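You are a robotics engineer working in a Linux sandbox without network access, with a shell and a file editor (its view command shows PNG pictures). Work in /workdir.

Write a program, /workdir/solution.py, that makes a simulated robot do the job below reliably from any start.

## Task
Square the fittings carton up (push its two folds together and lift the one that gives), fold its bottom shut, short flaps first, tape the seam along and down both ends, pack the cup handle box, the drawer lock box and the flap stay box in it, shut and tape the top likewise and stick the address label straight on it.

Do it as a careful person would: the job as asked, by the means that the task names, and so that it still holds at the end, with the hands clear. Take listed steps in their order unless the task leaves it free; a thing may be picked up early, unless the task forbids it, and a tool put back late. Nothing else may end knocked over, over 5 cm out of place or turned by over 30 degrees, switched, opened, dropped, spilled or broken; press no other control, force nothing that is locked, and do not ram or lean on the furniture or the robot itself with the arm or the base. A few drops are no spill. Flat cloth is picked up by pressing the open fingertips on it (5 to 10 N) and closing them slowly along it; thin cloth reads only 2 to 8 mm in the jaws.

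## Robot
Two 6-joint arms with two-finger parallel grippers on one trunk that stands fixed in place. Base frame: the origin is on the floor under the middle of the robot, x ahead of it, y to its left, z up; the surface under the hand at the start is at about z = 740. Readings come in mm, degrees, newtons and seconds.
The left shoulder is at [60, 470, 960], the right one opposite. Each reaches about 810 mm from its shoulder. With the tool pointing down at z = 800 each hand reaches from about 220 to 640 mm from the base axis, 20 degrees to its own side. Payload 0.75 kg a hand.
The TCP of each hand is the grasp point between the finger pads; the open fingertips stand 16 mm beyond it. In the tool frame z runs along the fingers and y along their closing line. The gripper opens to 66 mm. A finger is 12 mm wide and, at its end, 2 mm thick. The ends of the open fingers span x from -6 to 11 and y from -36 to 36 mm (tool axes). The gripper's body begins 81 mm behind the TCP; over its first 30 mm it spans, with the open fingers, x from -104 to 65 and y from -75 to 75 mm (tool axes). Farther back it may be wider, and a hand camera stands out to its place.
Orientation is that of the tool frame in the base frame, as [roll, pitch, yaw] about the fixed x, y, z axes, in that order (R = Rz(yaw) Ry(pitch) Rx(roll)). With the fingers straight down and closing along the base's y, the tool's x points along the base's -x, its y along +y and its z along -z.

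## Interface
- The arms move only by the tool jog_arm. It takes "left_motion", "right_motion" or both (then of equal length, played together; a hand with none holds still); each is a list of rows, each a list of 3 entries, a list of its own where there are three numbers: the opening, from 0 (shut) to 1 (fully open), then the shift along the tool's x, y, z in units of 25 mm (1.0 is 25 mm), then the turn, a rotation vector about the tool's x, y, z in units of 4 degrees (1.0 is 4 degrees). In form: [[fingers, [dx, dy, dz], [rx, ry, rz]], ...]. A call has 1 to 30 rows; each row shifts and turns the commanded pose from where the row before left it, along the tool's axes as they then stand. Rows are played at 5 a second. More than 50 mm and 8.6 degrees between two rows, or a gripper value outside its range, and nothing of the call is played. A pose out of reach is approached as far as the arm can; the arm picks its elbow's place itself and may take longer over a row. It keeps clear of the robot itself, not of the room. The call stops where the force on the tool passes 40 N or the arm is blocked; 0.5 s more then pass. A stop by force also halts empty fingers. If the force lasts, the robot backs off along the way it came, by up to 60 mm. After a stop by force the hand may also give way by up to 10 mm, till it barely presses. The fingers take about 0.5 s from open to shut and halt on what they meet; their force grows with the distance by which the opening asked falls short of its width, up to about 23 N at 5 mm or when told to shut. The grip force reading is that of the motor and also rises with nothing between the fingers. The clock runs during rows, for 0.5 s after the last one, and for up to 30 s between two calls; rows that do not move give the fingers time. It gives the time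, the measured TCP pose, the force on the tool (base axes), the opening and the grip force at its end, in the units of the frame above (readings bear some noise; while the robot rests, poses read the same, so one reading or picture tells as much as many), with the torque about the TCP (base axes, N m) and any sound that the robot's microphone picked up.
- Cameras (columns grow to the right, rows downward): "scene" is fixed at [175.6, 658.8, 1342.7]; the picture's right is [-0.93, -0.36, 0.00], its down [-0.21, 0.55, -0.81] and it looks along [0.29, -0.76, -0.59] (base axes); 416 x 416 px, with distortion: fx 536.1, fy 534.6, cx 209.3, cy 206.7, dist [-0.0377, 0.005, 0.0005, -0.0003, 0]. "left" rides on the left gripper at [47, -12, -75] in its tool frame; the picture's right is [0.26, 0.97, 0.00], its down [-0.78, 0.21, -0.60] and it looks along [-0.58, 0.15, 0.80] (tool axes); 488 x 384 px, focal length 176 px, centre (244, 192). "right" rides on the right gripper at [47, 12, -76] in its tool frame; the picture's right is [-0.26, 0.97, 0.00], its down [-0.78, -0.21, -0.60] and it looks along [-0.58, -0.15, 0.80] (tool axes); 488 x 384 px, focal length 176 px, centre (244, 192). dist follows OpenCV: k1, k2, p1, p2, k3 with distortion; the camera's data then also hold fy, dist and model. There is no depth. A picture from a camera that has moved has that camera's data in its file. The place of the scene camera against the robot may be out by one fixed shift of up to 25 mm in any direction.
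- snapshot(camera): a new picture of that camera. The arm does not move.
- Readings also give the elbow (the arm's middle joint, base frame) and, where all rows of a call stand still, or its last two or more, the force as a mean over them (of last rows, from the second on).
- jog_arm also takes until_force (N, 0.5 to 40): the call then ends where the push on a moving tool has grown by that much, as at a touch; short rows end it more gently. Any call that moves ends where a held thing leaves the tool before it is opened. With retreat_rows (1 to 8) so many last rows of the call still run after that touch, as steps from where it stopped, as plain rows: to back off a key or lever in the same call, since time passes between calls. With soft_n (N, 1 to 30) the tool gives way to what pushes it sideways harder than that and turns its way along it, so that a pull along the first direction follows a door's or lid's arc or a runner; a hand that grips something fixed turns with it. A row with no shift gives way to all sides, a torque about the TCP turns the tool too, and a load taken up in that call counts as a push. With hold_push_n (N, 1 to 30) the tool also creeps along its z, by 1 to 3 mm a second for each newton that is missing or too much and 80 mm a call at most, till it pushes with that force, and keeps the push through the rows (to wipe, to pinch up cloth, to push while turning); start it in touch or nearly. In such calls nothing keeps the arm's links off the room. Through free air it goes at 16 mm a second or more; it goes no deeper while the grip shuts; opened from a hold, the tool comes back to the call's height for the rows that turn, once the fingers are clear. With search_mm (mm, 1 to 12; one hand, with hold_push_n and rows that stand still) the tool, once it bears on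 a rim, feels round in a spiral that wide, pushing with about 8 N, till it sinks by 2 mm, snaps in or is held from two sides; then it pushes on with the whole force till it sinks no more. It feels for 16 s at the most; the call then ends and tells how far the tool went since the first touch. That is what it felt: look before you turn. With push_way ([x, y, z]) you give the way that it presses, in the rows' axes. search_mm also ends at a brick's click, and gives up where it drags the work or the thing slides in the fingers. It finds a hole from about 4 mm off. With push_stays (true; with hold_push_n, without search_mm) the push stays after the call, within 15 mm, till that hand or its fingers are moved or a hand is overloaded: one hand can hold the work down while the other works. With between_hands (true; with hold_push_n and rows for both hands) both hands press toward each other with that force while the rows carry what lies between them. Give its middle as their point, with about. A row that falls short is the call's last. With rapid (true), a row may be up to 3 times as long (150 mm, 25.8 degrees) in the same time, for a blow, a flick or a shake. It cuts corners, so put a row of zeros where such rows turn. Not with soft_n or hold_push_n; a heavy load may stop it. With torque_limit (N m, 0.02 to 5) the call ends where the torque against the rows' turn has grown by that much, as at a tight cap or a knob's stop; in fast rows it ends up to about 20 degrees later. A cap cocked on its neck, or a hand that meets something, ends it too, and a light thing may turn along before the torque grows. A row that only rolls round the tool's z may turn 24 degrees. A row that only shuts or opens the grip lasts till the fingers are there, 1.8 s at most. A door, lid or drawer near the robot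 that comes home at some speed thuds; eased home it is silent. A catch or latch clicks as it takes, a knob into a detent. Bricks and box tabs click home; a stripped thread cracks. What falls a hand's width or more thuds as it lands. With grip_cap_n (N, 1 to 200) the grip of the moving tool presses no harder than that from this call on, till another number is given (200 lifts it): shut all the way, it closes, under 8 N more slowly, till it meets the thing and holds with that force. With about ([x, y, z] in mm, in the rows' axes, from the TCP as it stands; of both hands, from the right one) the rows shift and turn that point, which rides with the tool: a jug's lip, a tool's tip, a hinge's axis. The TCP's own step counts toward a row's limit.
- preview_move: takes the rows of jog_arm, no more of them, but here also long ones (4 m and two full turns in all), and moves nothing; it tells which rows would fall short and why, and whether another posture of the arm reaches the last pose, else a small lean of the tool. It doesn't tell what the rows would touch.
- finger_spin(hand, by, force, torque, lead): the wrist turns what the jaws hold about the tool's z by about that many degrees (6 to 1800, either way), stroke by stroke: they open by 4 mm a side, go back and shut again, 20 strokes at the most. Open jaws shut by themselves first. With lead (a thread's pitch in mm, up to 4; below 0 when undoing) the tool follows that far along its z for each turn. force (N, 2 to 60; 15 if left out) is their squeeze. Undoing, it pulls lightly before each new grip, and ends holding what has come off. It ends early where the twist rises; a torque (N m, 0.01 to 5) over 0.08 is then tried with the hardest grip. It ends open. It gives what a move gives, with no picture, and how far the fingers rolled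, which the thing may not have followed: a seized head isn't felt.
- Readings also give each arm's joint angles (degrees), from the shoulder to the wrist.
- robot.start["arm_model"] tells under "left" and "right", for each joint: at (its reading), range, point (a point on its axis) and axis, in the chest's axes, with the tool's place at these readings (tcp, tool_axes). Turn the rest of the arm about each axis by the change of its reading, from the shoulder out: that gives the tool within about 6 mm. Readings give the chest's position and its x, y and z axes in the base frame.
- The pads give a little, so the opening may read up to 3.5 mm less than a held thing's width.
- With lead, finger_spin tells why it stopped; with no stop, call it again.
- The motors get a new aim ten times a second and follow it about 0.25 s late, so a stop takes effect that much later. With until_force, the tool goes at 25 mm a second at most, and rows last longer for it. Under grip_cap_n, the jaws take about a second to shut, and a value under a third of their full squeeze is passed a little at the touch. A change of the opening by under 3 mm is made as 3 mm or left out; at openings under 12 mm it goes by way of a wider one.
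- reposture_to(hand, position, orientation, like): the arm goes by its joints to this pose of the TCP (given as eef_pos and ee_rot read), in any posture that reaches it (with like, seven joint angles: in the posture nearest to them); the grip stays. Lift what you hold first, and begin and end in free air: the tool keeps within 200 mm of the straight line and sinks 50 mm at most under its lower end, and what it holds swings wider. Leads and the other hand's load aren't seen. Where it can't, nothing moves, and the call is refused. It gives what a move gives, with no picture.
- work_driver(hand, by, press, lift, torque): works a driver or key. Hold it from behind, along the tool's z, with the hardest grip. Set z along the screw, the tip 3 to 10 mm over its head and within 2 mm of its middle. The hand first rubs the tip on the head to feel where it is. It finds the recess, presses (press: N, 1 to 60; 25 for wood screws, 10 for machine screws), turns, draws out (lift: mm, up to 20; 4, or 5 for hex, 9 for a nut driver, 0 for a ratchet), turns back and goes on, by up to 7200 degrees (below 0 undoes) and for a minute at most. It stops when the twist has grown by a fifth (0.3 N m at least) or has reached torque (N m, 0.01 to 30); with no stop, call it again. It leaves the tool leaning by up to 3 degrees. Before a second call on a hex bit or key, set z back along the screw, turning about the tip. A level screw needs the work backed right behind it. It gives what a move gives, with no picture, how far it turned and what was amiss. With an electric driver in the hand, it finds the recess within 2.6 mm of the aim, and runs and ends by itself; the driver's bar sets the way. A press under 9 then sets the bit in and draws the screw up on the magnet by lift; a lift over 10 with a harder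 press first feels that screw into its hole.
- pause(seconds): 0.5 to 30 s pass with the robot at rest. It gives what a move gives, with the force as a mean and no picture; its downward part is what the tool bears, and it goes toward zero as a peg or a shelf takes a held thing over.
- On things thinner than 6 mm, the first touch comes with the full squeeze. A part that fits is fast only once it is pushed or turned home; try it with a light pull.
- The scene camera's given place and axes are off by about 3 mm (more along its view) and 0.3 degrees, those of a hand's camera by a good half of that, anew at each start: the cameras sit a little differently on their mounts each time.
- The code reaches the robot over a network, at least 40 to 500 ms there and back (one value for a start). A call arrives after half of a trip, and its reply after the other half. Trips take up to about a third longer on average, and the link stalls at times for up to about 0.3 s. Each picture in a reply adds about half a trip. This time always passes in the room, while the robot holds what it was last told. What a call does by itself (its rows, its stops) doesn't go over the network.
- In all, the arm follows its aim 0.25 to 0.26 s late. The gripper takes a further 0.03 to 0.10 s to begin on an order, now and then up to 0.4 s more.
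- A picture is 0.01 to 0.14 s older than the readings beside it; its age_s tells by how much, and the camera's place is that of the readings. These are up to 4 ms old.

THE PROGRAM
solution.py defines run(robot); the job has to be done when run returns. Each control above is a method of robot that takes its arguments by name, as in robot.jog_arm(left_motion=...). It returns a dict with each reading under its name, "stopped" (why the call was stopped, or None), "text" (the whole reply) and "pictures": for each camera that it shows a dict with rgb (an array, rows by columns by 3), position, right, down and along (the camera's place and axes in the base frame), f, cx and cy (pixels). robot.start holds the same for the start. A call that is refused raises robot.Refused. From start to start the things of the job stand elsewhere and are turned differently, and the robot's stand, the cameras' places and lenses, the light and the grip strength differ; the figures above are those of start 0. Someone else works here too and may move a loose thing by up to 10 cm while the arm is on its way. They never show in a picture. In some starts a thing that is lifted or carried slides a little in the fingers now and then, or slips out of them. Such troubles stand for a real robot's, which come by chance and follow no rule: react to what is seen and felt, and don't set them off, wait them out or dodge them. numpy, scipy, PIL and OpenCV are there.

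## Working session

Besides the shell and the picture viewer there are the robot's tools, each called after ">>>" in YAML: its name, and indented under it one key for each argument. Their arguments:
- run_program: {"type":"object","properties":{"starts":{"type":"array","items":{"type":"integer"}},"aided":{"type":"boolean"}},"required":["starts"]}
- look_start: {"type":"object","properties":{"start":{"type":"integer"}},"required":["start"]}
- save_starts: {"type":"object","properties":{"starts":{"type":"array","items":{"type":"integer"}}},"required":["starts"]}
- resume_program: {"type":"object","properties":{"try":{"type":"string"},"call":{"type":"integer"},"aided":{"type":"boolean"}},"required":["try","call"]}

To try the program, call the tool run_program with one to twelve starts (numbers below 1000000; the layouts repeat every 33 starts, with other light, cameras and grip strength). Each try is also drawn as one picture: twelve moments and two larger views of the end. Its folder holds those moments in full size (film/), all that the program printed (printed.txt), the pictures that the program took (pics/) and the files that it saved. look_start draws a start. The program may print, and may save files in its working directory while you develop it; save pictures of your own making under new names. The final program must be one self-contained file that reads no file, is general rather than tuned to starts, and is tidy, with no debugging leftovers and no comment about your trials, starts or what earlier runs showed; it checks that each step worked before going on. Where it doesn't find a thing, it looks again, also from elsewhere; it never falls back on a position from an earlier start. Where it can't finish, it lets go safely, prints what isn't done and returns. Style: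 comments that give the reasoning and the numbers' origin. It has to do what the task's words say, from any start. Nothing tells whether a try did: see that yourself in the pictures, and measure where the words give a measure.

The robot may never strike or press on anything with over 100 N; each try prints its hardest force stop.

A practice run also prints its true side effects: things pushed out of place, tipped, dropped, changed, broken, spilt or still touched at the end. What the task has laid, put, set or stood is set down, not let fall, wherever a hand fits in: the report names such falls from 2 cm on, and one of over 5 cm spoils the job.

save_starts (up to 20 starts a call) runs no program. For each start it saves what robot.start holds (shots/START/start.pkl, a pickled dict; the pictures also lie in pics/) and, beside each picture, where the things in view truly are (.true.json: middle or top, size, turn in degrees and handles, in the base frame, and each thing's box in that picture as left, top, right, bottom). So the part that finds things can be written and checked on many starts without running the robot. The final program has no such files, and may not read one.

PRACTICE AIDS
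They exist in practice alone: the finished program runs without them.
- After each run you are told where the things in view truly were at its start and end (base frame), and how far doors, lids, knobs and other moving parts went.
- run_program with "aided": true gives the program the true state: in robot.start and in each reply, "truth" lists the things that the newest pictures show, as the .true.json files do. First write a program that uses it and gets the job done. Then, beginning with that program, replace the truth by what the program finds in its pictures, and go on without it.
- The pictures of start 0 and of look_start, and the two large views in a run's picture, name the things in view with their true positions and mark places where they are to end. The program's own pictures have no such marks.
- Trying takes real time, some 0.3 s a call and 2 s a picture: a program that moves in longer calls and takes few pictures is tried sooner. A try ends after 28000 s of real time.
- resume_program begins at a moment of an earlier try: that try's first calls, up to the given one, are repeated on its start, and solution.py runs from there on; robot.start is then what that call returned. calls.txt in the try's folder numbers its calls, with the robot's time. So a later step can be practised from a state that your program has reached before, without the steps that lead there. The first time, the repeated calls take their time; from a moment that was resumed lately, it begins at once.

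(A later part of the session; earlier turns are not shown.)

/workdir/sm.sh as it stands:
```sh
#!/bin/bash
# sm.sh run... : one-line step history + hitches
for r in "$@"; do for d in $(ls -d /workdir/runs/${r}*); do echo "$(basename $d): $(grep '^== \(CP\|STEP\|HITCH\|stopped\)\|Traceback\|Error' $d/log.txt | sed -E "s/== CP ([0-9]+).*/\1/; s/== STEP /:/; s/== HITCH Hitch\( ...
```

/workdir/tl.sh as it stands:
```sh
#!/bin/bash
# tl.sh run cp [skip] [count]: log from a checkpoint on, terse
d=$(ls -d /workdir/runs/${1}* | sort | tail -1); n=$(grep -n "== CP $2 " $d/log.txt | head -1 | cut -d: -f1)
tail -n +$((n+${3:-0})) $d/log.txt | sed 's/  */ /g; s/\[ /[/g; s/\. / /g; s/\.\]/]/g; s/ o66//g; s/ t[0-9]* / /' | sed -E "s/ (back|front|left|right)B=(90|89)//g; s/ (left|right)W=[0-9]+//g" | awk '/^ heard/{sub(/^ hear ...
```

>>> run_program:
  starts: [170,175,180,183,184,185,186,187,188,189]
  aided: true

```text
start 170: the program ran to its end; ended at 1374 s after 768 calls; force stops 0; side effects: none; picture: runs/110_start170/film.png
truly, at the start (base frame, mm): fittings carton middle [405.0, -193.0, 742.0], turned -90.0 degrees; cup handle box middle [394.0, 197.0, 761.0], turned 21.0 degrees; fittings carton inside top [360.0, -193.0, 818.0], turned -90.0 degrees; drawer lock box middle [341.0, -8.0, 760.0], turned 105.0 degrees; flap stay box middle [228.0, 40.0, 757.0], turned -82.0 degrees; address label middle [450.0, 22.0, 815.0], turned -95.0 degrees; label feeder middle [476.0, 20.0, 777.0], turned -95.0 degrees; fittings carton left bottom flap middle [320.0, -157.0, 748.0], turned to 0.0 degrees (shut 90.0, open 0.0); fittings carton left wall middle [405.0, -158.0, 748.0], turned to 2.0 degrees (shut 90.0, open 0.0); fittings carton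 front bottom flap middle [316.0, -192.0, 742.0], turned to 0.0 degrees (shut 90.0, open 0.0); fittings carton back bottom flap middle [315.0, -342.0, 751.0], turned to 0.0 degrees (shut 90.0, open 0.0); fittings carton back wall middle [404.0, -343.0, 751.0], turned to 178.0 degrees (shut 90.0, open 0.0); fittings carton left top flap middle [490.0, -158.0, 748.0], turned to 0.0 degrees (shut 90.0, open 0.0); fittings carton front top flap middle [494.0, -193.0, 742.0], turned to 0.0 degrees (shut 90.0, open 0.0); fittings carton back top flap middle [493.0, -343.0, 751.0], turned to 0.0 degrees (shut 90.0, open 0.0); leaflet middle [689.0, -205.0, 873.0], turned -91.0 degrees
truly, at the end (base frame, mm): fittings carton middle [416.0, -116.0, 792.0], turned -62.0 degrees; address label middle [450.0, 22.0, 815.0], turned -95.0 degrees; fittings carton right top flap middle [383.0, -220.0, 839.0], turned to 89.8 degrees (shut 90.0, open 0.0); fittings carton right wall middle [401.0, -253.0, 792.0], turned to 88.3 degrees (shut 90.0, open 0.0); fittings carton back top flap middle [316.0, -174.0, 843.0], turned to 90.1 degrees (shut 90.0, open 0.0); fittings carton back wall middle [282.0, -192.0, 792.0], turned to 91.7 degrees (shut 90.0, open 0.0); red tape gun middle [515.0, -593.0, 769.0], turned 16.0 degrees; fittings carton front top flap middle [382.0, -134.0, 843.0], turned to 90.0 degrees (shut 90.0, open 0.0); fittings carton left top flap middle [315.0, -89.0, 839.0], turned to 89.8 degrees (shut 90.0, open 0.0); label feeder middle [476.0, 20.0, 777.0], turned -95.0 degrees; fittings carton left wall middle [296.0, -56.0, 792.0], turned to 88.3 degrees (shut 90.0, open 0.0)
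truly, parts that move: fittings carton left bottom flap turns from 90 (shut) to 0 (open) degrees: 0 at the start, 0 to 160.3 on the way, 89.7 at the end; fittings carton left wall turns from 90 (shut) to 0 (open) degrees: 2 at the start, 2 to 135 on the way, 88.3 at the end; fittings carton front bottom flap turns from 90 (shut) to 0 (open) degrees: 0 at the start, -1.5 to 90.4 on the way, 90 at the end; fittings carton back bottom flap turns from 90 (shut) to 0 (open) degrees: 0 at the start, -1.5 to 90.4 on the way, 90 at the end; fittings carton back wall turns from 90 (shut) to 0 (open) degrees: 178 at the start, 45 to 178 on the way, 91.7 at the end; fittings carton left top flap turns from 90 (shut) to 0 (open) degrees: 0 at the start, 0 to 161 on the way, 89.8 at the end; fittings carton front top flap turns from 90 (shut) to 0 (open) degrees: 0 at the start, -0.3 to 90.3 on the way, 90 at the end; fittings carton back top flap turns from 90 (shut) to 0 (open) degrees: 0 at the start, -1.3 to 90.3 on the way, 90.1 at the end
roll: row 2 (row 2: the arm would meet the robot's body; short by 5.0 mm and 0.0 degrees)
fold long flaps: the carton has been moved
tape: the thing has left the fingers
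Stopped, for the address label is lost. Not done: the label.

start 175: the program ran to its end; ended at 1098 s after 599 calls; force stops 0; side effects: none; picture: runs/110_start175/film.png
truly, at the start (base frame, mm): fittings carton middle [459.0, -52.0, 742.0], turned -78.0 degrees; cup handle box middle [440.0, 275.0, 761.0], turned -164.0 degrees; fittings carton inside top [416.0, -61.0, 818.0], turned -78.0 degrees; drawer lock box middle [477.0, 159.0, 760.0], turned 131.0 degrees; flap stay box middle [598.0, 137.0, 757.0], turned -45.0 degrees; address label middle [632.0, 284.0, 815.0], turned -55.0 degrees; fittings carton left bottom flap middle [369.0, -35.0, 748.0], turned to 0.0 degrees (shut 90.0, open 0.0); fittings carton front bottom flap middle [372.0, -71.0, 742.0], turned to 0.0 degrees (shut 90.0, open 0.0); fittings carton left wall middle [452.0, -18.0, 748.0], turned to 2.0 degrees (shut 90.0, open 0.0); fittings carton back bottom flap middle [403.0, -217.0, 751.0], turned to 0.0 degrees (shut 90.0, open 0.0); fittings carton right bottom flap middle [415.0, -251.0, 744.0], turned to -0.0 degrees (shut 90.0, open 0.0); fittings carton back wall middle [490.0, -199.0, 751.0], turned to 178.0 degrees (shut 90.0, open 0.0); fittings carton left top flap middle [535.0, 0.0, 748.0], turned to 0.0 degrees (shut 90.0, open 0.0); fittings carton front top flap middle [546.0, -34.0, 742.0], turned to 0.0 degrees (shut 90.0, open 0.0); fittings carton right wall middle [498.0, -233.0, 744.0], turned to 2.0 degrees (shut 90.0, open 0.0); label feeder middle [654.0, 299.0, 777.0], turned -55.0 degrees
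truly, at the end (base frame, mm): fittings carton middle [356.0, -177.0, 792.0], turned 131.0 degrees; address label middle [430.0, -95.0, 845.0], turned -139.0 degrees; fittings carton front top flap middle [384.0, -152.0, 843.0], turned to 90.3 degrees (shut 90.0, open 0.0); fittings carton left top flap middle [459.0, -181.0, 837.0], turned to 93.5 degrees (shut 90.0, open 0.0); fittings carton left wall middle [485.0, -208.0, 792.0], turned to 87.4 degrees (shut 90.0, open 0.0); red tape gun middle [604.0, -459.0, 769.0], turned 26.0 degrees; fittings carton back top flap middle [438.0, -96.0, 843.0], turned to 90.4 degrees (shut 90.0, open 0.0); fittings carton right top flap middle [364.0, -68.0, 837.0], turned to 93.9 degrees (shut 90.0, open 0.0); label feeder middle [654.0, 299.0, 777.0], turned -55.0 degrees; fittings carton right wall middle [337.0, -40.0, 792.0], turned to 87.4 degrees (shut 90.0, open 0.0)
truly, parts that move: fittings carton left bottom flap turns from 90 (shut) to 0 (open) degrees: 0 at the start, 0 to 163 on the way, 89.7 at the end; fittings carton front bottom flap turns from 90 (shut) to 0 (open) degrees: 0 at the start, -1.5 to 90.4 on the way, 90 at the end; fittings carton left wall turns from 90 (shut) to 0 (open) degrees: 2 at the start, 2 to 135 on the way, 87.4 at the end; fittings carton back bottom flap turns from 90 (shut) to 0 (open) degrees: 0 at the start, -1.5 to 90.3 on the way, 90 at the end; fittings carton right bottom flap turns from 90 (shut) to 0 (open) degrees: -0 at the start, -0 to 160.5 on the way, 89.7 at the end; fittings carton back wall turns from 90 (shut) to 0 (open) degrees: 178 at the start, 45 to 178 on the way, 92.6 at the end; fittings carton left top flap turns from 90 (shut) to 0 (open) degrees: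 0 at the start, 0 to 163.8 on the way, 93.5 at the end; fittings carton front top flap turns from 90 (shut) to 0 (open) degrees: 0 at the start, -0.3 to 90.4 on the way, 90.3 at the end
pack: the thing has left the fingers
tape: the thing has left the fingers

start 180: the program ran to its end; ended at 1604 s after 837 calls; force stops 1, the hardest at 40 N; side effects: none; picture: runs/110_start180/film.png
truly, at the start (base frame, mm): cup handle box middle [284.0, 47.0, 761.0], turned -84.0 degrees; fittings carton inside top [524.0, -294.0, 818.0], turned -86.0 degrees; drawer lock box middle [524.0, -33.0, 760.0], turned -27.0 degrees; flap stay box middle [406.0, -111.0, 757.0], turned -167.0 degrees; address label middle [447.0, 97.0, 815.0], turned -98.0 degrees; label feeder middle [473.0, 94.0, 777.0], turned -98.0 degrees; fittings carton front bottom flap middle [480.0, -296.0, 742.0], turned to 0.0 degrees (shut 90.0, open 0.0); fittings carton left bottom flap middle [481.0, -261.0, 748.0], turned to 0.0 degrees (shut 90.0, open 0.0); fittings carton back bottom flap middle [489.0, -446.0, 751.0], turned to 0.0 degrees (shut 90.0, open 0.0); fittings carton left wall middle [566.0, -256.0, 748.0], turned to 2.0 degrees (shut 90.0, open 0.0); fittings carton back wall middle [578.0, -441.0, 751.0], turned to 178.0 degrees (shut 90.0, open 0.0); fittings carton right wall middle [580.0, -476.0, 744.0], turned to 2.0 degrees (shut 90.0, open 0.0); fittings carton left top flap middle [651.0, -251.0, 748.0], turned to 0.0 degrees (shut 90.0, open 0.0); fittings carton front top flap middle [657.0, -285.0, 742.0], turned to 0.0 degrees (shut 90.0, open 0.0); fittings carton back top flap middle [666.0, -435.0, 751.0], turned to 0.0 degrees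 (shut 90.0, open 0.0); red tape gun middle [416.0, -633.0, 769.0], turned 21.0 degrees
truly, at the end (base frame, mm): fittings carton middle [405.0, -62.0, 792.0], turned -39.0 degrees; address label middle [376.0, -89.0, 845.0], turned -127.0 degrees; red tape gun middle [415.0, -633.0, 769.0], turned 21.0 degrees; fittings carton back top flap middle [338.0, -156.0, 843.0], turned to 90.0 degrees (shut 90.0, open 0.0); fittings carton back wall middle [314.0, -186.0, 792.0], turned to 92.5 degrees (shut 90.0, open 0.0); fittings carton right top flap middle [416.0, -171.0, 838.0], turned to 91.8 degrees (shut 90.0, open 0.0); fittings carton right wall middle [447.0, -194.0, 792.0], turned to 87.5 degrees (shut 90.0, open 0.0); label feeder middle [473.0, 93.0, 777.0], turned -98.0 degrees; fittings carton front top flap middle [381.0, -92.0, 843.0], turned to 90.4 degrees (shut 90.0, open 0.0); fittings carton left top flap middle [303.0, -77.0, 837.0], turned to 93.5 degrees (shut 90.0, open 0.0); fittings carton left wall middle [272.0, -54.0, 792.0], turned to 87.5 degrees (shut 90.0, open 0.0)
truly, parts that move: fittings carton front bottom flap turns from 90 (shut) to 0 (open) degrees: 0 at the start, -1.5 to 90.4 on the way, 90 at the end; fittings carton left bottom flap turns from 90 (shut) to 0 (open) degrees: 0 at the start, 0 to 162.4 on the way, 89.7 at the end; fittings carton back bottom flap turns from 90 (shut) to 0 (open) degrees: 0 at the start, -1.5 to 90.5 on the way, 90 at the end; fittings carton left wall turns from 90 (shut) to 0 (open) degrees: 2 at the start, 2 to 135 on the way, 87.5 at the end; fittings carton back wall turns from 90 (shut) to 0 (open) degrees: 178 at the start, 45 to 178 on the way, 92.5 at the end; fittings carton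 right wall turns from 90 (shut) to 0 (open) degrees: 2 at the start, 2 to 135 on the way, 87.5 at the end; fittings carton left top flap turns from 90 (shut) to 0 (open) degrees: 0 at the start, 0 to 163.3 on the way, 93.5 at the end; fittings carton front top flap turns from 90 (shut) to 0 (open) degrees: 0 at the start, 0 to 90.4 on the way, 90.4 at the end
square: stopped in row 12 (right hand): the force on the tool passed its limit at 40 N (the readings are from after the stop); the commanded pose is now the measured one
roll: row 4 (row 4: the arm would meet the robot's body; short by 23.0 mm and 0.0 degrees)
roll: row 4 (row 4: the arm would meet the robot's body; short by 5.0 mm and 0.0 degrees)
pack: the carton has been moved

start 183: the program ran to its end; ended at 1492 s after 709 calls; force stops 0; side effects: none; picture: runs/110_start183/film.png
truly, at the start (base frame, mm): fittings carton middle [387.0, -243.0, 742.0], turned -75.0 degrees; cup handle box middle [370.0, 116.0, 761.0], turned -81.0 degrees; fittings carton inside top [344.0, -254.0, 818.0], turned -75.0 degrees; drawer lock box middle [334.0, -8.0, 760.0], turned 155.0 degrees; flap stay box middle [490.0, -24.0, 757.0], turned -139.0 degrees; address label middle [538.0, 107.0, 815.0], turned -87.0 degrees; label feeder middle [564.0, 108.0, 777.0], turned -87.0 degrees; fittings carton back wall middle [425.0, -388.0, 751.0], turned to 178.0 degrees (shut 90.0, open 0.0); fittings carton back bottom flap middle [339.0, -410.0, 751.0], turned to 0.0 degrees (shut 90.0, open 0.0); fittings carton back top flap middle [511.0, -365.0, 751.0], turned to 0.0 degrees (shut 90.0, open 0.0); fittings carton left wall middle [378.0, -209.0, 748.0], turned to 2.0 degrees (shut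 90.0, open 0.0); fittings carton front bottom flap middle [301.0, -265.0, 742.0], turned to 0.0 degrees (shut 90.0, open 0.0); fittings carton front top flap middle [473.0, -220.0, 742.0], turned to 0.0 degrees (shut 90.0, open 0.0); fittings carton left bottom flap middle [296.0, -230.0, 748.0], turned to 0.0 degrees (shut 90.0, open 0.0); fittings carton left top flap middle [461.0, -187.0, 748.0], turned to 0.0 degrees (shut 90.0, open 0.0); red tape gun middle [458.0, -572.0, 769.0], turned -2.0 degrees
truly, at the end (base frame, mm): fittings carton middle [412.0, -67.0, 792.0], turned -39.0 degrees; address label middle [376.0, -95.0, 845.0], turned -130.0 degrees; red tape gun middle [448.0, -572.0, 769.0], turned 0.0 degrees; fittings carton back top flap middle [343.0, -161.0, 843.0], turned to 90.0 degrees (shut 90.0, open 0.0); fittings carton back wall middle [319.0, -190.0, 792.0], turned to 92.4 degrees (shut 90.0, open 0.0); fittings carton right top flap middle [422.0, -177.0, 836.0], turned to 94.1 degrees (shut 90.0, open 0.0); fittings carton right wall middle [452.0, -200.0, 792.0], turned to 87.6 degrees (shut 90.0, open 0.0); fittings carton front top flap middle [388.0, -97.0, 843.0], turned to 90.4 degrees (shut 90.0, open 0.0); fittings carton left top flap middle [309.0, -81.0, 836.0], turned to 94.0 degrees (shut 90.0, open 0.0); label feeder middle [564.0, 108.0, 777.0], turned -87.0 degrees; fittings carton left wall middle [279.0, -58.0, 792.0], turned to 87.6 degrees (shut 90.0, open 0.0)
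truly, parts that move: fittings carton back wall turns from 90 (shut) to 0 (open) degrees: 178 at the start, 45 to 178 on the way, 92.4 at the end; fittings carton back bottom flap turns from 90 (shut) to 0 (open) degrees: 0 at the start, -1.5 to 90.4 on the way, 90 at the end; fittings carton back top flap turns from 90 (shut) to 0 (open) degrees: 0 at the start, -0.8 to 90.4 on the way, 90 at the end; fittings carton left wall turns from 90 (shut) to 0 (open) degrees: 2 at the start, 2 to 135 on the way, 87.6 at the end; fittings carton front bottom flap turns from 90 (shut) to 0 (open) degrees: 0 at the start, -1.5 to 90.5 on the way, 90 at the end; fittings carton front top flap turns from 90 (shut) to 0 (open) degrees: 0 at the start, -0.5 to 90.4 on the way, 90.4 at the end; fittings carton left bottom flap turns from 90 (shut) to 0 (open) degrees: 0 at the start, 0 to 164.5 on the way, 89.7 at the end; fittings carton left top flap turns from 90 (shut) to 0 (open) degrees: 0 at the start, 0 to 163.6 on the way, 94 at the end
pack: the thing has left the fingers
pack: the thing has left the fingers
tape: the thing has left the fingers

start 184: the program ran to its end; ended at 1748 s after 864 calls; force stops 1, the hardest at 40 N; side effects: carton label on the floor; picture: runs/110_start184/film.png
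truly, at the start (base frame, mm): cup handle box middle [286.0, 41.0, 761.0], turned 112.0 degrees; fittings carton inside top [385.0, -189.0, 818.0], turned -118.0 degrees; drawer lock box middle [401.0, 3.0, 760.0], turned -12.0 degrees; flap stay box middle [524.0, 20.0, 757.0], turned -176.0 degrees; address label middle [539.0, 165.0, 815.0], turned -118.0 degrees; fittings carton back wall middle [353.0, -342.0, 751.0], turned to 178.0 degrees (shut 90.0, open 0.0); fittings carton back top flap middle [431.0, -384.0, 751.0], turned to 0.0 degrees (shut 90.0, open 0.0); fittings carton right wall middle [336.0, -373.0, 744.0], turned to 2.0 degrees (shut 90.0, open 0.0); fittings carton back bottom flap middle [275.0, -300.0, 751.0], turned to 0.0 degrees (shut 90.0, open 0.0); fittings carton right top flap middle [411.0, -413.0, 744.0], turned to -0.0 degrees (shut 90.0, open 0.0); fittings carton right bottom flap middle [262.0, -332.0, 744.0], turned to -0.0 degrees (shut 90.0, open 0.0); fittings carton left wall middle [441.0, -179.0, 748.0], turned to 2.0 degrees (shut 90.0, open 0.0); fittings carton front top flap middle [503.0, -252.0, 742.0], turned to 0.0 degrees (shut 90.0, open 0.0); fittings carton left top flap middle [516.0, -220.0, 748.0], turned to 0.0 degrees (shut 90.0, open 0.0); fittings carton front bottom flap middle [346.0, -168.0, 742.0], turned to 0.0 degrees (shut 90.0, open 0.0); fittings carton left bottom flap middle [366.0, -139.0, 748.0], turned to 0.0 degrees (shut 90.0, open 0.0)
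truly, at the end (base frame, mm): fittings carton middle [405.0, -65.0, 792.0], turned -38.0 degrees; label feeder middle [562.0, 153.0, 777.0], turned -118.0 degrees; fittings carton front top flap middle [382.0, -96.0, 843.0], turned to 90.1 degrees (shut 90.0, open 0.0); fittings carton back top flap middle [339.0, -160.0, 843.0], turned to 90.2 degrees (shut 90.0, open 0.0); fittings carton back wall middle [316.0, -190.0, 792.0], turned to 92.4 degrees (shut 90.0, open 0.0); fittings carton right top flap middle [418.0, -174.0, 838.0], turned to 92.2 degrees (shut 90.0, open 0.0); red tape gun middle [502.0, -602.0, 769.0], turned 18.0 degrees; fittings carton right wall middle [449.0, -197.0, 792.0], turned to 87.6 degrees (shut 90.0, open 0.0)
truly, parts that move: fittings carton back wall turns from 90 (shut) to 0 (open) degrees: 178 at the start, 45 to 178 on the way, 92.4 at the end; fittings carton back top flap turns from 90 (shut) to 0 (open) degrees: 0 at the start, -1.4 to 90.4 on the way, 90.2 at the end; fittings carton right wall turns from 90 (shut) to 0 (open) degrees: 2 at the start, 2 to 135 on the way, 87.6 at the end; fittings carton back bottom flap turns from 90 (shut) to 0 (open) degrees: 0 at the start, -0.1 to 90.4 on the way, 90 at the end; fittings carton right top flap turns from 90 (shut) to 0 (open) degrees: -0 at the start, -0.2 to 163.5 on the way, 92.2 at the end; fittings carton right bottom flap turns from 90 (shut) to 0 (open) degrees: -0 at the start, -0 to 172 on the way, 89.7 at the end; fittings carton left wall turns from 90 (shut) to 0 (open) degrees: 2 at the start, 2 to 135 on the way, 87.6 at the end; fittings carton front top flap turns from 90 (shut) to 0 (open) degrees: 0 at the start, 0 to 90.4 on the way, 90.1 at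 the end
square: stopped in row 14 (right hand): the force on the tool passed its limit at 40 N (the readings are from after the stop); the commanded pose is now the measured one
tape: the thing has left the fingers
pack: the thing has left the fingers
tape: the tape gun has slid too far in the jaws
tape: the thing has left the fingers
address: the label can't be brought over the carton
address: the address label is out of reach
address: the address label is out of reach
address: the address label is out of reach

start 185: the program ran to its end; ended at 1190 s after 619 calls; force stops 0; side effects: none; picture: runs/110_start185/film.png
truly, at the start (base frame, mm): fittings carton middle [503.0, -171.0, 742.0], turned -96.0 degrees; cup handle box middle [374.0, 92.0, 761.0], turned 55.0 degrees; fittings carton inside top [458.0, -166.0, 818.0], turned -96.0 degrees; drawer lock box middle [340.0, -79.0, 760.0], turned 1.0 degrees; flap stay box middle [566.0, 229.0, 757.0], turned -92.0 degrees; address label middle [508.0, 92.0, 815.0], turned -87.0 degrees; fittings carton front bottom flap middle [414.0, -161.0, 742.0], turned to 0.0 degrees (shut 90.0, open 0.0); fittings carton left bottom flap middle [422.0, -127.0, 748.0], turned to 0.0 degrees (shut 90.0, open 0.0); fittings carton back bottom flap middle [398.0, -310.0, 751.0], turned to 0.0 degrees (shut 90.0, open 0.0); fittings carton left wall middle [506.0, -136.0, 748.0], turned to 2.0 degrees (shut 90.0, open 0.0); fittings carton back wall middle [486.0, -320.0, 751.0], turned to 178.0 degrees (shut 90.0, open 0.0); label feeder middle [534.0, 94.0, 777.0], turned -87.0 degrees; fittings carton left top flap middle [591.0, -146.0, 748.0], turned to 0.0 degrees (shut 90.0, open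 0.0); fittings carton front top flap middle [591.0, -181.0, 742.0], turned to 0.0 degrees (shut 90.0, open 0.0); fittings carton back top flap middle [574.0, -330.0, 751.0], turned to 0.0 degrees (shut 90.0, open 0.0); red tape gun middle [499.0, -525.0, 769.0], turned 12.0 degrees
truly, at the end (base frame, mm): fittings carton middle [405.0, -69.0, 792.0], turned -40.0 degrees; address label middle [371.0, -94.0, 845.0], turned -129.0 degrees; red tape gun middle [494.0, -525.0, 769.0], turned 12.0 degrees; fittings carton back top flap middle [331.0, -158.0, 843.0], turned to 90.1 degrees (shut 90.0, open 0.0); fittings carton right top flap middle [412.0, -176.0, 839.0], turned to 90.7 degrees (shut 90.0, open 0.0); fittings carton back wall middle [307.0, -187.0, 792.0], turned to 90.5 degrees (shut 90.0, open 0.0); fittings carton right wall middle [441.0, -200.0, 792.0], turned to 89.5 degrees (shut 90.0, open 0.0); fittings carton front top flap middle [380.0, -98.0, 843.0], turned to 90.4 degrees (shut 90.0, open 0.0); label feeder middle [534.0, 94.0, 777.0], turned -87.0 degrees; fittings carton left top flap middle [300.0, -80.0, 838.0], turned to 91.7 degrees (shut 90.0, open 0.0); fittings carton left wall middle [270.0, -56.0, 792.0], turned to 89.4 degrees (shut 90.0, open 0.0)
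truly, parts that move: fittings carton front bottom flap turns from 90 (shut) to 0 (open) degrees: 0 at the start, -1.1 to 90.3 on the way, 90 at the end; fittings carton left bottom flap turns from 90 (shut) to 0 (open) degrees: 0 at the start, 0 to 160.8 on the way, 89.7 at the end; fittings carton back bottom flap turns from 90 (shut) to 0 (open) degrees: 0 at the start, 0 to 90.3 on the way, 90 at the end; fittings carton left wall turns from 90 (shut) to 0 (open) degrees: 2 at the start, 2 to 135 on the way, 89.4 at the end; fittings carton back wall turns from 90 (shut) to 0 (open) degrees: 178 at the start, 45 to 178 on the way, 90.5 at the end; fittings carton left top flap turns from 90 (shut) to 0 (open) degrees: 0 at the start, 0 to 162.3 on the way, 91.7 at the end; fittings carton front top flap turns from 90 (shut) to 0 (open) degrees: 0 at the start, -0.2 to 90.4 on the way, 90.4 at the end; fittings carton back top flap turns from 90 (shut) to 0 (open) degrees: 0 at the start, -2.1 to 90.4 on the way, 90.1 at the end
pack: the cup handle box isn't in the jaws

start 186: the program ran to its end; ended at 1348 s after 785 calls; force stops 1, the hardest at 43 N; side effects: none; picture: runs/110_start186/film.png
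truly, at the start (base frame, mm): cup handle box middle [518.0, -74.0, 761.0], turned 162.0 degrees; fittings carton inside top [416.0, -253.0, 818.0], turned -87.0 degrees; drawer lock box middle [328.0, 165.0, 760.0], turned 32.0 degrees; flap stay box middle [279.0, -36.0, 757.0], turned 8.0 degrees; address label middle [515.0, 50.0, 815.0], turned -87.0 degrees; fittings carton back wall middle [469.0, -400.0, 751.0], turned to 178.0 degrees (shut 90.0, open 0.0); fittings carton back bottom flap middle [380.0, -405.0, 751.0], turned to 0.0 degrees (shut 90.0, open 0.0); fittings carton right wall middle [471.0, -436.0, 744.0], turned to 2.0 degrees (shut 90.0, open 0.0); fittings carton right bottom flap middle [386.0, -440.0, 744.0], turned to -0.0 degrees (shut 90.0, open 0.0); fittings carton back top flap middle [557.0, -395.0, 751.0], turned to 0.0 degrees (shut 90.0, open 0.0); fittings carton right top flap middle [555.0, -431.0, 744.0], turned to -0.0 degrees (shut 90.0, open 0.0); fittings carton front bottom flap middle [372.0, -255.0, 742.0], turned to 0.0 degrees (shut 90.0, open 0.0); label feeder middle [541.0, 51.0, 777.0], turned -87.0 degrees; fittings carton left wall middle [459.0, -216.0, 748.0], turned to 2.0 degrees (shut 90.0, open 0.0); fittings carton left bottom flap middle [374.0, -220.0, 748.0], turned to 0.0 degrees (shut 90.0, open 0.0); red tape gun middle [464.0, -608.0, 769.0], turned 9.0 degrees
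truly, at the end (base frame, mm): fittings carton middle [402.0, -66.0, 792.0], turned -39.0 degrees; address label middle [369.0, -90.0, 845.0], turned -128.0 degrees; fittings carton back top flap middle [334.0, -160.0, 843.0], turned to 90.0 degrees (shut 90.0, open 0.0); fittings carton right top flap middle [412.0, -176.0, 838.0], turned to 92.3 degrees (shut 90.0, open 0.0); fittings carton back wall middle [310.0, -189.0, 792.0], turned to 92.6 degrees (shut 90.0, open 0.0); red tape gun middle [465.0, -608.0, 769.0], turned 10.0 degrees; fittings carton right wall middle [443.0, -198.0, 792.0], turned to 87.4 degrees (shut 90.0, open 0.0); fittings carton front top flap middle [378.0, -96.0, 843.0], turned to 90.1 degrees (shut 90.0, open 0.0); fittings carton left top flap middle [300.0, -80.0, 839.0], turned to 89.8 degrees (shut 90.0, open 0.0); label feeder middle [541.0, 51.0, 777.0], turned -87.0 degrees
truly, parts that move: fittings carton back wall turns from 90 (shut) to 0 (open) degrees: 178 at the start, 45 to 178 on the way, 92.6 at the end; fittings carton back bottom flap turns from 90 (shut) to 0 (open) degrees: 0 at the start, -1.5 to 90.3 on the way, 90 at the end; fittings carton right wall turns from 90 (shut) to 0 (open) degrees: 2 at the start, 2 to 135 on the way, 87.4 at the end; fittings carton right bottom flap turns from 90 (shut) to 0 (open) degrees: -0 at the start, -0 to 159.8 on the way, 89.7 at the end; fittings carton back top flap turns from 90 (shut) to 0 (open) degrees: 0 at the start, -2.2 to 90.4 on the way, 90 at the end; fittings carton right top flap turns from 90 (shut) to 0 (open) degrees: -0 at the start, -0 to 165.3 on the way, 92.3 at the end; fittings carton front bottom flap turns from 90 (shut) to 0 (open) degrees: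 0 at the start, -1.5 to 90.3 on the way, 90 at the end; fittings carton left wall turns from 90 (shut) to 0 (open) degrees: 2 at the start, 2 to 135 on the way, 87.4 at the end
park: there is nothing under the fingertips
tape: the thing has left the fingers
tape: stopped in row 6 (left hand): the force on the tool passed its limit at 43 N (the readings are from after the stop); the commanded pose is now the measured one
tape: the thing has left the fingers
pack: the carton has been moved

start 187: the program ran to its end; ended at 1458 s after 703 calls; force stops 0; side effects: none; picture: runs/110_start187/film.png
truly, at the start (base frame, mm): fittings carton middle [368.0, -184.0, 742.0], turned -86.0 degrees; cup handle box middle [527.0, 257.0, 761.0], turned 59.0 degrees; fittings carton inside top [323.0, -187.0, 818.0], turned -86.0 degrees; drawer lock box middle [317.0, 35.0, 760.0], turned 43.0 degrees; flap stay box middle [353.0, 280.0, 757.0], turned 11.0 degrees; address label middle [460.0, 52.0, 815.0], turned -91.0 degrees; fittings carton left bottom flap middle [281.0, -156.0, 748.0], turned to 0.0 degrees (shut 90.0, open 0.0); fittings carton left wall middle [365.0, -149.0, 748.0], turned to 2.0 degrees (shut 90.0, open 0.0); fittings carton front bottom flap middle [279.0, -191.0, 742.0], turned to 0.0 degrees (shut 90.0, open 0.0); fittings carton left top flap middle [450.0, -142.0, 748.0], turned to 0.0 degrees (shut 90.0, open 0.0); fittings carton front top flap middle [457.0, -177.0, 742.0], turned to 0.0 degrees (shut 90.0, open 0.0); fittings carton back bottom flap middle [291.0, -340.0, 751.0], turned to 0.0 degrees (shut 90.0, open 0.0); fittings carton back wall middle [380.0, -333.0, 751.0], turned to 178.0 degrees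 (shut 90.0, open 0.0); label feeder middle [486.0, 52.0, 777.0], turned -91.0 degrees; fittings carton back top flap middle [468.0, -327.0, 751.0], turned to 0.0 degrees (shut 90.0, open 0.0)
truly, at the end (base frame, mm): fittings carton middle [413.0, -66.0, 792.0], turned -41.0 degrees; address label middle [381.0, -89.0, 845.0], turned -130.0 degrees; red tape gun middle [461.0, -532.0, 769.0], turned 8.0 degrees; fittings carton back top flap middle [338.0, -155.0, 843.0], turned to 89.9 degrees (shut 90.0, open 0.0); fittings carton right top flap middle [418.0, -174.0, 837.0], turned to 92.7 degrees (shut 90.0, open 0.0); fittings carton back wall middle [313.0, -183.0, 792.0], turned to 90.8 degrees (shut 90.0, open 0.0); fittings carton right wall middle [447.0, -199.0, 792.0], turned to 89.2 degrees (shut 90.0, open 0.0); fittings carton front top flap middle [388.0, -95.0, 843.0], turned to 90.4 degrees (shut 90.0, open 0.0); fittings carton left top flap middle [308.0, -76.0, 838.0], turned to 91.4 degrees (shut 90.0, open 0.0); label feeder middle [486.0, 51.0, 777.0], turned -90.0 degrees
truly, parts that move: fittings carton left bottom flap turns from 90 (shut) to 0 (open) degrees: 0 at the start, 0 to 162.4 on the way, 89.7 at the end; fittings carton left wall turns from 90 (shut) to 0 (open) degrees: 2 at the start, 2 to 135 on the way, 89.2 at the end; fittings carton front bottom flap turns from 90 (shut) to 0 (open) degrees: 0 at the start, -1.6 to 90.5 on the way, 90 at the end; fittings carton left top flap turns from 90 (shut) to 0 (open) degrees: 0 at the start, -0.5 to 161.1 on the way, 91.4 at the end; fittings carton front top flap turns from 90 (shut) to 0 (open) degrees: 0 at the start, -0.4 to 90.4 on the way, 90.4 at the end; fittings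 carton back bottom flap turns from 90 (shut) to 0 (open) degrees: 0 at the start, -2 to 90.5 on the way, 90 at the end; fittings carton back wall turns from 90 (shut) to 0 (open) degrees: 178 at the start, 45 to 178 on the way, 90.8 at the end; fittings carton back top flap turns from 90 (shut) to 0 (open) degrees: 0 at the start, -1.3 to 90.5 on the way, 89.9 at the end
tape: the thing has left the fingers
tape: the thing has left the fingers

start 188: the program ran to its end; ended at 1114 s after 592 calls; force stops 0; side effects: none; picture: runs/110_start188/film.png
truly, at the start (base frame, mm): fittings carton middle [341.0, -246.0, 742.0], turned -68.0 degrees; cup handle box middle [330.0, 29.0, 761.0], turned 111.0 degrees; fittings carton inside top [300.0, -263.0, 818.0], turned -68.0 degrees; drawer lock box middle [354.0, 205.0, 760.0], turned 135.0 degrees; flap stay box middle [526.0, -57.0, 757.0], turned -97.0 degrees; address label middle [466.0, 106.0, 815.0], turned -79.0 degrees; label feeder middle [491.0, 111.0, 777.0], turned -79.0 degrees; fittings carton back wall middle [398.0, -385.0, 751.0], turned to 178.0 degrees (shut 90.0, open 0.0); fittings carton back top flap middle [481.0, -351.0, 751.0], turned to 0.0 degrees (shut 90.0, open 0.0); fittings carton right wall middle [412.0, -417.0, 744.0], turned to 2.0 degrees (shut 90.0, open 0.0); fittings carton right top flap middle [490.0, -385.0, 744.0], turned to -0.0 degrees (shut 90.0, open 0.0); fittings carton back bottom flap middle [316.0, -418.0, 751.0], turned to 0.0 degrees (shut 90.0, open 0.0); fittings carton right bottom flap middle [333.0, -449.0, 744.0], turned to -0.0 degrees (shut 90.0, open 0.0); fittings carton front top flap middle [424.0, -212.0, 742.0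], turned to 0.0 degrees (shut 90.0, open 0.0); fittings carton left wall middle [328.0, -213.0, 748.0], turned to 2.0 degrees (shut 90.0, open 0.0); fittings carton left top flap middle [407.0, -181.0, 748.0], turned to 0.0 degrees (shut 90.0, open 0.0)
truly, at the end (base frame, mm): fittings carton middle [409.0, -61.0, 792.0], turned -38.0 degrees; address label middle [378.0, -88.0, 845.0], turned -126.0 degrees; red tape gun middle [382.0, -598.0, 769.0], turned 1.0 degrees; fittings carton back top flap middle [337.0, -151.0, 843.0], turned to 90.1 degrees (shut 90.0, open 0.0); fittings carton right top flap middle [419.0, -166.0, 838.0], turned to 92.2 degrees (shut 90.0, open 0.0); fittings carton back wall middle [313.0, -182.0, 792.0], turned to 89.5 degrees (shut 90.0, open 0.0); fittings carton right wall middle [449.0, -190.0, 792.0], turned to 90.5 degrees (shut 90.0, open 0.0); label feeder middle [492.0, 111.0, 777.0], turned -79.0 degrees; fittings carton front top flap middle [385.0, -91.0, 843.0], turned to 90.4 degrees (shut 90.0, open 0.0); fittings carton left top flap middle [303.0, -76.0, 838.0], turned to 91.1 degrees (shut 90.0, open 0.0); leaflet middle [708.0, -345.0, 873.0], turned -100.0 degrees
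truly, parts that move: fittings carton back wall turns from 90 (shut) to 0 (open) degrees: 178 at the start, 45 to 178 on the way, 89.5 at the end; fittings carton back top flap turns from 90 (shut) to 0 (open) degrees: 0 at the start, -1.9 to 90.5 on the way, 90.1 at the end; fittings carton right wall turns from 90 (shut) to 0 (open) degrees: 2 at the start, 2 to 135 on the way, 90.5 at the end; fittings carton right top flap turns from 90 (shut) to 0 (open) degrees: -0 at the start, -0 to 162.6 on the way, 92.2 at the end; fittings carton back bottom flap turns from 90 (shut) to 0 (open) degrees: 0 at the start, -1.5 to 90.3 on the way, 90 at the end; fittings carton right bottom flap turns from 90 (shut) to 0 (open) degrees: -0 at the start, -0 to 161.2 on the way, 89.7 at the end; fittings carton front top flap turns from 90 (shut) to 0 (open) degrees: 0 at the start, 0 to 90.4 on the way, 90.4 at the end; fittings carton left wall turns from 90 (shut) to 0 (open) degrees: 2 at the start, 2 to 135 on the way, 90.5 at the end

start 189: the program ran to its end; ended at 1075 s after 568 calls; force stops 0; side effects: none; picture: runs/110_start189/film.png
truly, at the start (base frame, mm): cup handle box middle [293.0, 301.0, 761.0], turned -135.0 degrees; fittings carton inside top [200.0, -179.0, 818.0], turned -76.0 degrees; drawer lock box middle [265.0, 155.0, 760.0], turned 146.0 degrees; flap stay box middle [395.0, 104.0, 757.0], turned -84.0 degrees; address label middle [508.0, 144.0, 815.0], turned -95.0 degrees; fittings carton left top flap middle [317.0, -114.0, 748.0], turned to 0.0 degrees (shut 90.0, open 0.0); fittings carton front top flap middle [329.0, -147.0, 742.0], turned to 0.0 degrees (shut 90.0, open 0.0); fittings carton left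 wall middle [234.0, -134.0, 748.0], turned to 2.0 degrees (shut 90.0, open 0.0); fittings carton back top flap middle [365.0, -292.0, 751.0], turned to 0.0 degrees (shut 90.0, open 0.0); label feeder middle [534.0, 141.0, 777.0], turned -95.0 degrees; fittings carton back wall middle [279.0, -314.0, 751.0], turned to 178.0 degrees (shut 90.0, open 0.0); fittings carton left bottom flap middle [152.0, -155.0, 748.0], turned to 0.0 degrees (shut 90.0, open 0.0); fittings carton front bottom flap middle [157.0, -190.0, 742.0], turned to 0.0 degrees (shut 90.0, open 0.0); fittings carton right top flap middle [370.0, -328.0, 744.0], turned to -0.0 degrees (shut 90.0, open 0.0); fittings carton right wall middle [287.0, -348.0, 744.0], turned to 2.0 degrees (shut 90.0, open 0.0); fittings carton back bottom flap middle [193.0, -335.0, 751.0], turned to 0.0 degrees (shut 90.0, open 0.0)
truly, at the end (base frame, mm): fittings carton middle [409.0, -73.0, 792.0], turned -39.0 degrees; address label middle [378.0, -103.0, 845.0], turned -128.0 degrees; red tape gun middle [464.0, -523.0, 769.0], turned 14.0 degrees; fittings carton back top flap middle [336.0, -162.0, 843.0], turned to 89.9 degrees (shut 90.0, open 0.0); fittings carton right top flap middle [417.0, -179.0, 839.0], turned to 89.9 degrees (shut 90.0, open 0.0); fittings carton back wall middle [312.0, -192.0, 792.0], turned to 90.4 degrees (shut 90.0, open 0.0); fittings carton right wall middle [447.0, -203.0, 792.0], turned to 89.6 degrees (shut 90.0, open 0.0); label feeder middle [534.0, 141.0, 777.0], turned -95.0 degrees; fittings carton front top flap middle [385.0, -102.0, 843.0], turned to 90.2 degrees (shut 90.0, open 0.0); fittings carton left top flap middle [304.0, -85.0, 839.0], turned to 89.9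 degrees (shut 90.0, open 0.0)
truly, parts that move: fittings carton left top flap turns from 90 (shut) to 0 (open) degrees: 0 at the start, 0 to 161.2 on the way, 89.9 at the end; fittings carton front top flap turns from 90 (shut) to 0 (open) degrees: 0 at the start, -0.2 to 90.3 on the way, 90.2 at the end; fittings carton left wall turns from 90 (shut) to 0 (open) degrees: 2 at the start, 2 to 135 on the way, 89.6 at the end; fittings carton back top flap turns from 90 (shut) to 0 (open) degrees: 0 at the start, -1.6 to 90.3 on the way, 89.9 at the end; fittings carton back wall turns from 90 (shut) to 0 (open) degrees: 178 at the start, 45 to 178 on the way, 90.4 at the end; fittings carton left bottom flap turns from 90 (shut) to 0 (open) degrees: 0 at the start, 0 to 162.7 on the way, 89.7 at the end; fittings carton front bottom flap turns from 90 (shut) to 0 (open) degrees: 0 at the start, -1.4 to 90.4 on the way, 90.1 at the end; fittings carton right top flap turns from 90 (shut) to 0 (open) degrees: -0 at the start, -0 to 160.3 on the way, 89.9 at the end
```

```bash
cd /workdir; ./sm.sh 110_start170 110_start184 110_start180 110_start186 | cut -c1-1100; tail -12 runs/110_start170/log.txt | cut -c1-170
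```

```text
110_start170: 100:square 115:square 129:square 158:roll  !!"row 2 (row 2: the arm would meet the robot's body; short by 5.0 mm and 0.0 degrees)"  185:roll 195:roll 211:roll 228:short 244:true_up 256:short 268:true_up 280:short 292:short 305:long 317:long 334:tape 389:roll 402:roll 413:roll 428:roll 440:pack 455:pack 488:pack 494:pack 525:pack 531:pack 560:pack 566:short 576:long 588:long  !!'the carton has been moved'  602:long 614:long 631:tape  !!'the thing has left the fingers'  654:tape 735:address 753:address == HITCH Failure('the address label is lost') 
110_start184: 81:square 94:square 107:square  !!'stopped in row 14 (right hand): the force on the tool passed its limit at 40 N (the readings are from after the stop 135:square 160:square 172:square 198:roll 216:short 234:long 246:long 263:tape  !!'the thing has left the fingers'  289:tape 409:roll 422:roll 433:roll 448:roll 460:pack 475:pack 505:pack 511:pack 539:pack 545:pack  !!'the thing has left the fingers'  570:pack 599:pack 605:short 615:long 627:long 644:tape  !!'the tape gun has slid too far in the jaws'  683:tape  !!'the thing has left the fingers'  718:tape 773:address  !!"the label can't be brought over the carton"  800:address  !!'the address label is out of reach'  814:address  !!'the address label is out of reach'  828:address  !!'the address label is out of reach'  == stopped 
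110_start180: 147:square 163:square 176:square  !!'stopped in row 12 (right hand): the force on the tool passed its limit at 40 N (the readings are from after the stop 205:square 232:roll  !!"row 4 (row 4: the arm would meet the robot's body; short by 23.0 mm and 0.0 degrees)"  256:roll  !!"row 4 (row 4: the arm would meet the robot's body; short by 5.0 mm and 0.0 degrees)"  282:roll 299:short 317:long 329:long 346:tape 413:roll 426:roll 437:roll 452:roll 466:pack 484:pack 496:pack 528:pack 534:pack 563:pack 569:pack  !!'the carton has been moved'  598:pack 630:pack 644:pack 660:pack 676:pack 682:short 693:long 705:long 722:tape 778:address 817:None 
110_start186:  !!'there is nothing under the fingertips'  106:square 122:square 135:square 161:roll 179:short 196:long 208:long 225:tape  !!'the thing has left the fingers'  263:tape  !!'stopped in row 6 (left hand): the force on the tool passed its limit at 43 N (the readings are from after the stop); 276:tape 287:tape  !!'the thing has left the fingers'  391:roll 405:roll 416:roll 428:roll 443:pack 458:pack 490:pack 496:pack 521:pack 527:pack  !!'the carton has been moved'  556:pack 589:pack 595:short 605:long 617:long 634:tape 726:address 766:None 
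#759 t1359 l [ 310  330 1000] e[-8 -3  0] F[ 2 -1  1] o66 | r [ 310 -450 1000] e[-4  1  0] F[ 2 -1  0] o66
#760 t1362 l [412  19 965] e[-7 -3 -2] F[-3  5 -3] o66
   find_feeder [[ 367.6 -119.1   25.8  118.   120.    75. ]
 [ 344.2 -130.4   25.8  114.    76.    75.5]] agree 0.85 true [476.0, 20.0, 777.0] -95.0 0
   label_seen 0.0 agree 0.85 true [450.0, 22.0, 815.0] -95.0 0
== HITCH Failure('the address label is lost')
#762 t1364 l [405  16 963] e[0 0 0] F[-3  5 -2] o66
#763 t1365 r [ 305 -449 1000] e[-2  0 -2] F[1 0 1] o66
#764 t1367 l [ 394   17 1027] e[ 1 -1 -1] F[-4  4 -2] o66
#765 t1370 r [ 305 -450 1065] e[-1  0 -4] F[ 0  0 -1] o66
#767 t1373 l [ 310  330 1000] e[-2  2 -4] F[1 0 2] o66
#768 t1374 r [ 310 -450 1000] e[-3  0 -5] F[0 0 1] o66
```

```bash
cd /workdir && W=190 ./tl.sh 110_start170 735 0 26; echo; W=170 ./tl.sh 110_start184 773 0 46; cp runs/110_start170/my/ov_761_find_feeder.jpg tmp/a.jpg
```

```text
== CP 735 t1316
#736 r [483 -627 1040] e[2 0 0] F[0 -1 -2]
#738 l [279 -46 948] e[-1 2 3] F[-1 3 0] | r [448 -215 948] e[-2 -1 -7] F[1 1 1]
 find_carton [364.4 -131.6 138.5 90 88 90 90 0 1 ] agree 0.98 in[373 -130 748] -41 backT=90 backW=92 frontT=90 leftT=90 rightT=90
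 tape_seen [1 1 1] agree 0.98 true [430.0, -635.0, 769.0] 16.0 0
 tape_seen [1 1 1] agree 0.98 true [430.0, -635.0, 769.0] 16.0 0
== STEP address
#741 l [279 -46 1010] e[0 0 1] F[0 -2 -2]
#742 r [448 -215 1010] e[-1 -2 -10] F[0 0 -2]
#743 l [310 330 1000] e[-2 -1 4] F[1 0 0] | r [310 -450 1000] e[-1 2 -4] F[2 0 1]
#744 l [412 19 965] e[1 -2 3] F[-3 5 -2]
 find_feeder [[471.4 13.6 -5.4 118 120 75 ]
 [445.6 16.1 -5.4 114 76 75.5]] agree 0.85 true [476.0, 20.0, 777.0] -95.0 0
 label_seen 1.0 agree 0.85 true [450.0, 22.0, 815.0] -95.0 0
#746 l [329 8 958] e[-2 1 2] F[3 -3 -1] o30 | r [400 -271 958] e[-2 -1 -7] F[-3 -1 -1] o30
#747 l [329 8 828] e[1 -1 3] F[0 -1 1] o30 | r [400 -271 828] e[-3 0 -6] F[1 0 1] o30
 still_there 1.0 agree 0.97 [4.1 -3.3 0.5]
#750 l [334 -13 828] e[-1 3 -1] F[-5 6 2] o30 | r [394 -250 828] e[3 -10 -5] F[5 -3 -3] o30
#751 l [349 -36 828] e[3 4 1] F[-4 6 0] o30 | r [331 -280 828] e[1 -5 1] F[2 -2 -2] o30
#752 l [351 -14 828] e[-1 0 1] F[3 -3 -2] o30 | r [329 -302 828] e[-2 -1 2] F[2 2 -2] o30
#753 l [351 -14 958] e[0 -1 2] F[1 0 -2] o30 | r [329 -302 958] e[-3 -2 -1] F[0 0 -2] o30
== CP 753 t1350
#754 l [280 -54 948] e[-4 3 -2] F[-1 4 -1] | r [400 -262 948] e[0 -3 0] F[-4 -1 -1]
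 find_carton [339.8 -155.8 116.8 90 88 90 90 0 1 ] agree 0.98 in[348 -152 748] -62 backT=90 backW=92 frontT=90 leftT=90 rightT=90
== STEP address
#757 l [280 -54 1010] e[-2 0 -2] F[0 0 -2]

== CP 773 t1600
#774 r [478 -632 1040] e[1 4 -3] F[1 -1 -2]
#776 l [269 -45 948] e[0 -1 1] F[-1 3 0] | r [438 -214 948] e[-1 -1 -6] F[2 0 2]
 find_carton [354.2 -129.6 141.7 90 88 90 90 0 1 ] agree 0.97 in[358 -126 748] -38 backT=90 backW=92 frontT=90 leftT=93 rightT=92
 tape_seen [1 1 1] agree 0.97 true [418.0, -647.0, 769.0] 18.0 0
 tape_seen [1 1 1] agree 0.97 true [418.0, -647.0, 769.0] 18.0 0
== STEP address
#779 l [269 -45 1010] e[2 -3 0] F[0 -1 -2]
#780 r [438 -214 1010] e[-2 -3 -8] F[0 0 -2]
#781 l [310 330 1000] e[0 1 2] F[2 -2 1] | r [310 -450 1000] e[-2 0 -4] F[2 0 0]
#782 l [513 174 965] e[2 0 3] F[-4 2 -1]
 find_feeder [[564.2 145.5 -29.2 118 120 75 ]
 [541.5 158.1 -29.2 114 76 75.5]] agree 0.66 true [562.0, 153.0, 777.0] -118.0 0
 label_seen 1.0 agree 0.66 true [539.0, 165.0, 815.0] -118.0 0
#784 l [513 174 1040] e[1 0 2] F[-4 3 -3]
#786 l [439 215 885] e[-3 2 -7] F[1 0 3] o26
#787 l [470 198 825] e[-3 1 -7] F[-1 0 1] o26
#788 l [504 179 814] e[-1 1 1] F[-2 1 2] o26
#789 l [504 179 814] e[1 0 6] F[-10 6 11] o2
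#790 l [479 193 820] e[-1 2 0] F[2 0 -3] o0
#791 l [431 220 945] e[-1 0 -1] F[0 0 -2] o0
#792 l [431 220 980] e[-1 1 -1] F[0 0 -2] o0
 REFUSED reposture_to it found no way there; nothing moved
 REFUSED reposture_to it found no way there; nothing moved
 REFUSED reposture_to it found no way there; nothing moved
 REFUSED reposture_to it found no way there; nothing moved
 REFUSED reposture_to it found no way there; nothing moved
 REFUSED reposture_to it found no way there; nothing moved
 REFUSED reposture_to it found no way there; nothing moved
 REFUSED reposture_to it found no way there; nothing moved
 REFUSED reposture_to it found no way there; nothing moved
 REFUSED reposture_to it found no way there; nothing moved
 REFUSED reposture_to it found no way there; nothing moved
 REFUSED reposture_to it found no way there; nothing moved
 REFUSED reposture_to it found no way there; nothing moved
 REFUSED reposture_to it found no way there; nothing moved
 REFUSED reposture_to it found no way there; nothing moved
 REFUSED reposture_to it found no way there; nothing moved
 REFUSED reposture_to it found no way there; nothing moved
 REFUSED reposture_to it found no way there; nothing moved
 REFUSED reposture_to it found no way there; nothing moved
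 REFUSED reposture_to it found no way there; nothing moved
 REFUSED reposture_to it found no way there; nothing moved
 REFUSED reposture_to it found no way there; nothing moved
 REFUSED reposture_to it found no way there; nothing moved
 REFUSED reposture_to it found no way there; nothing moved
```

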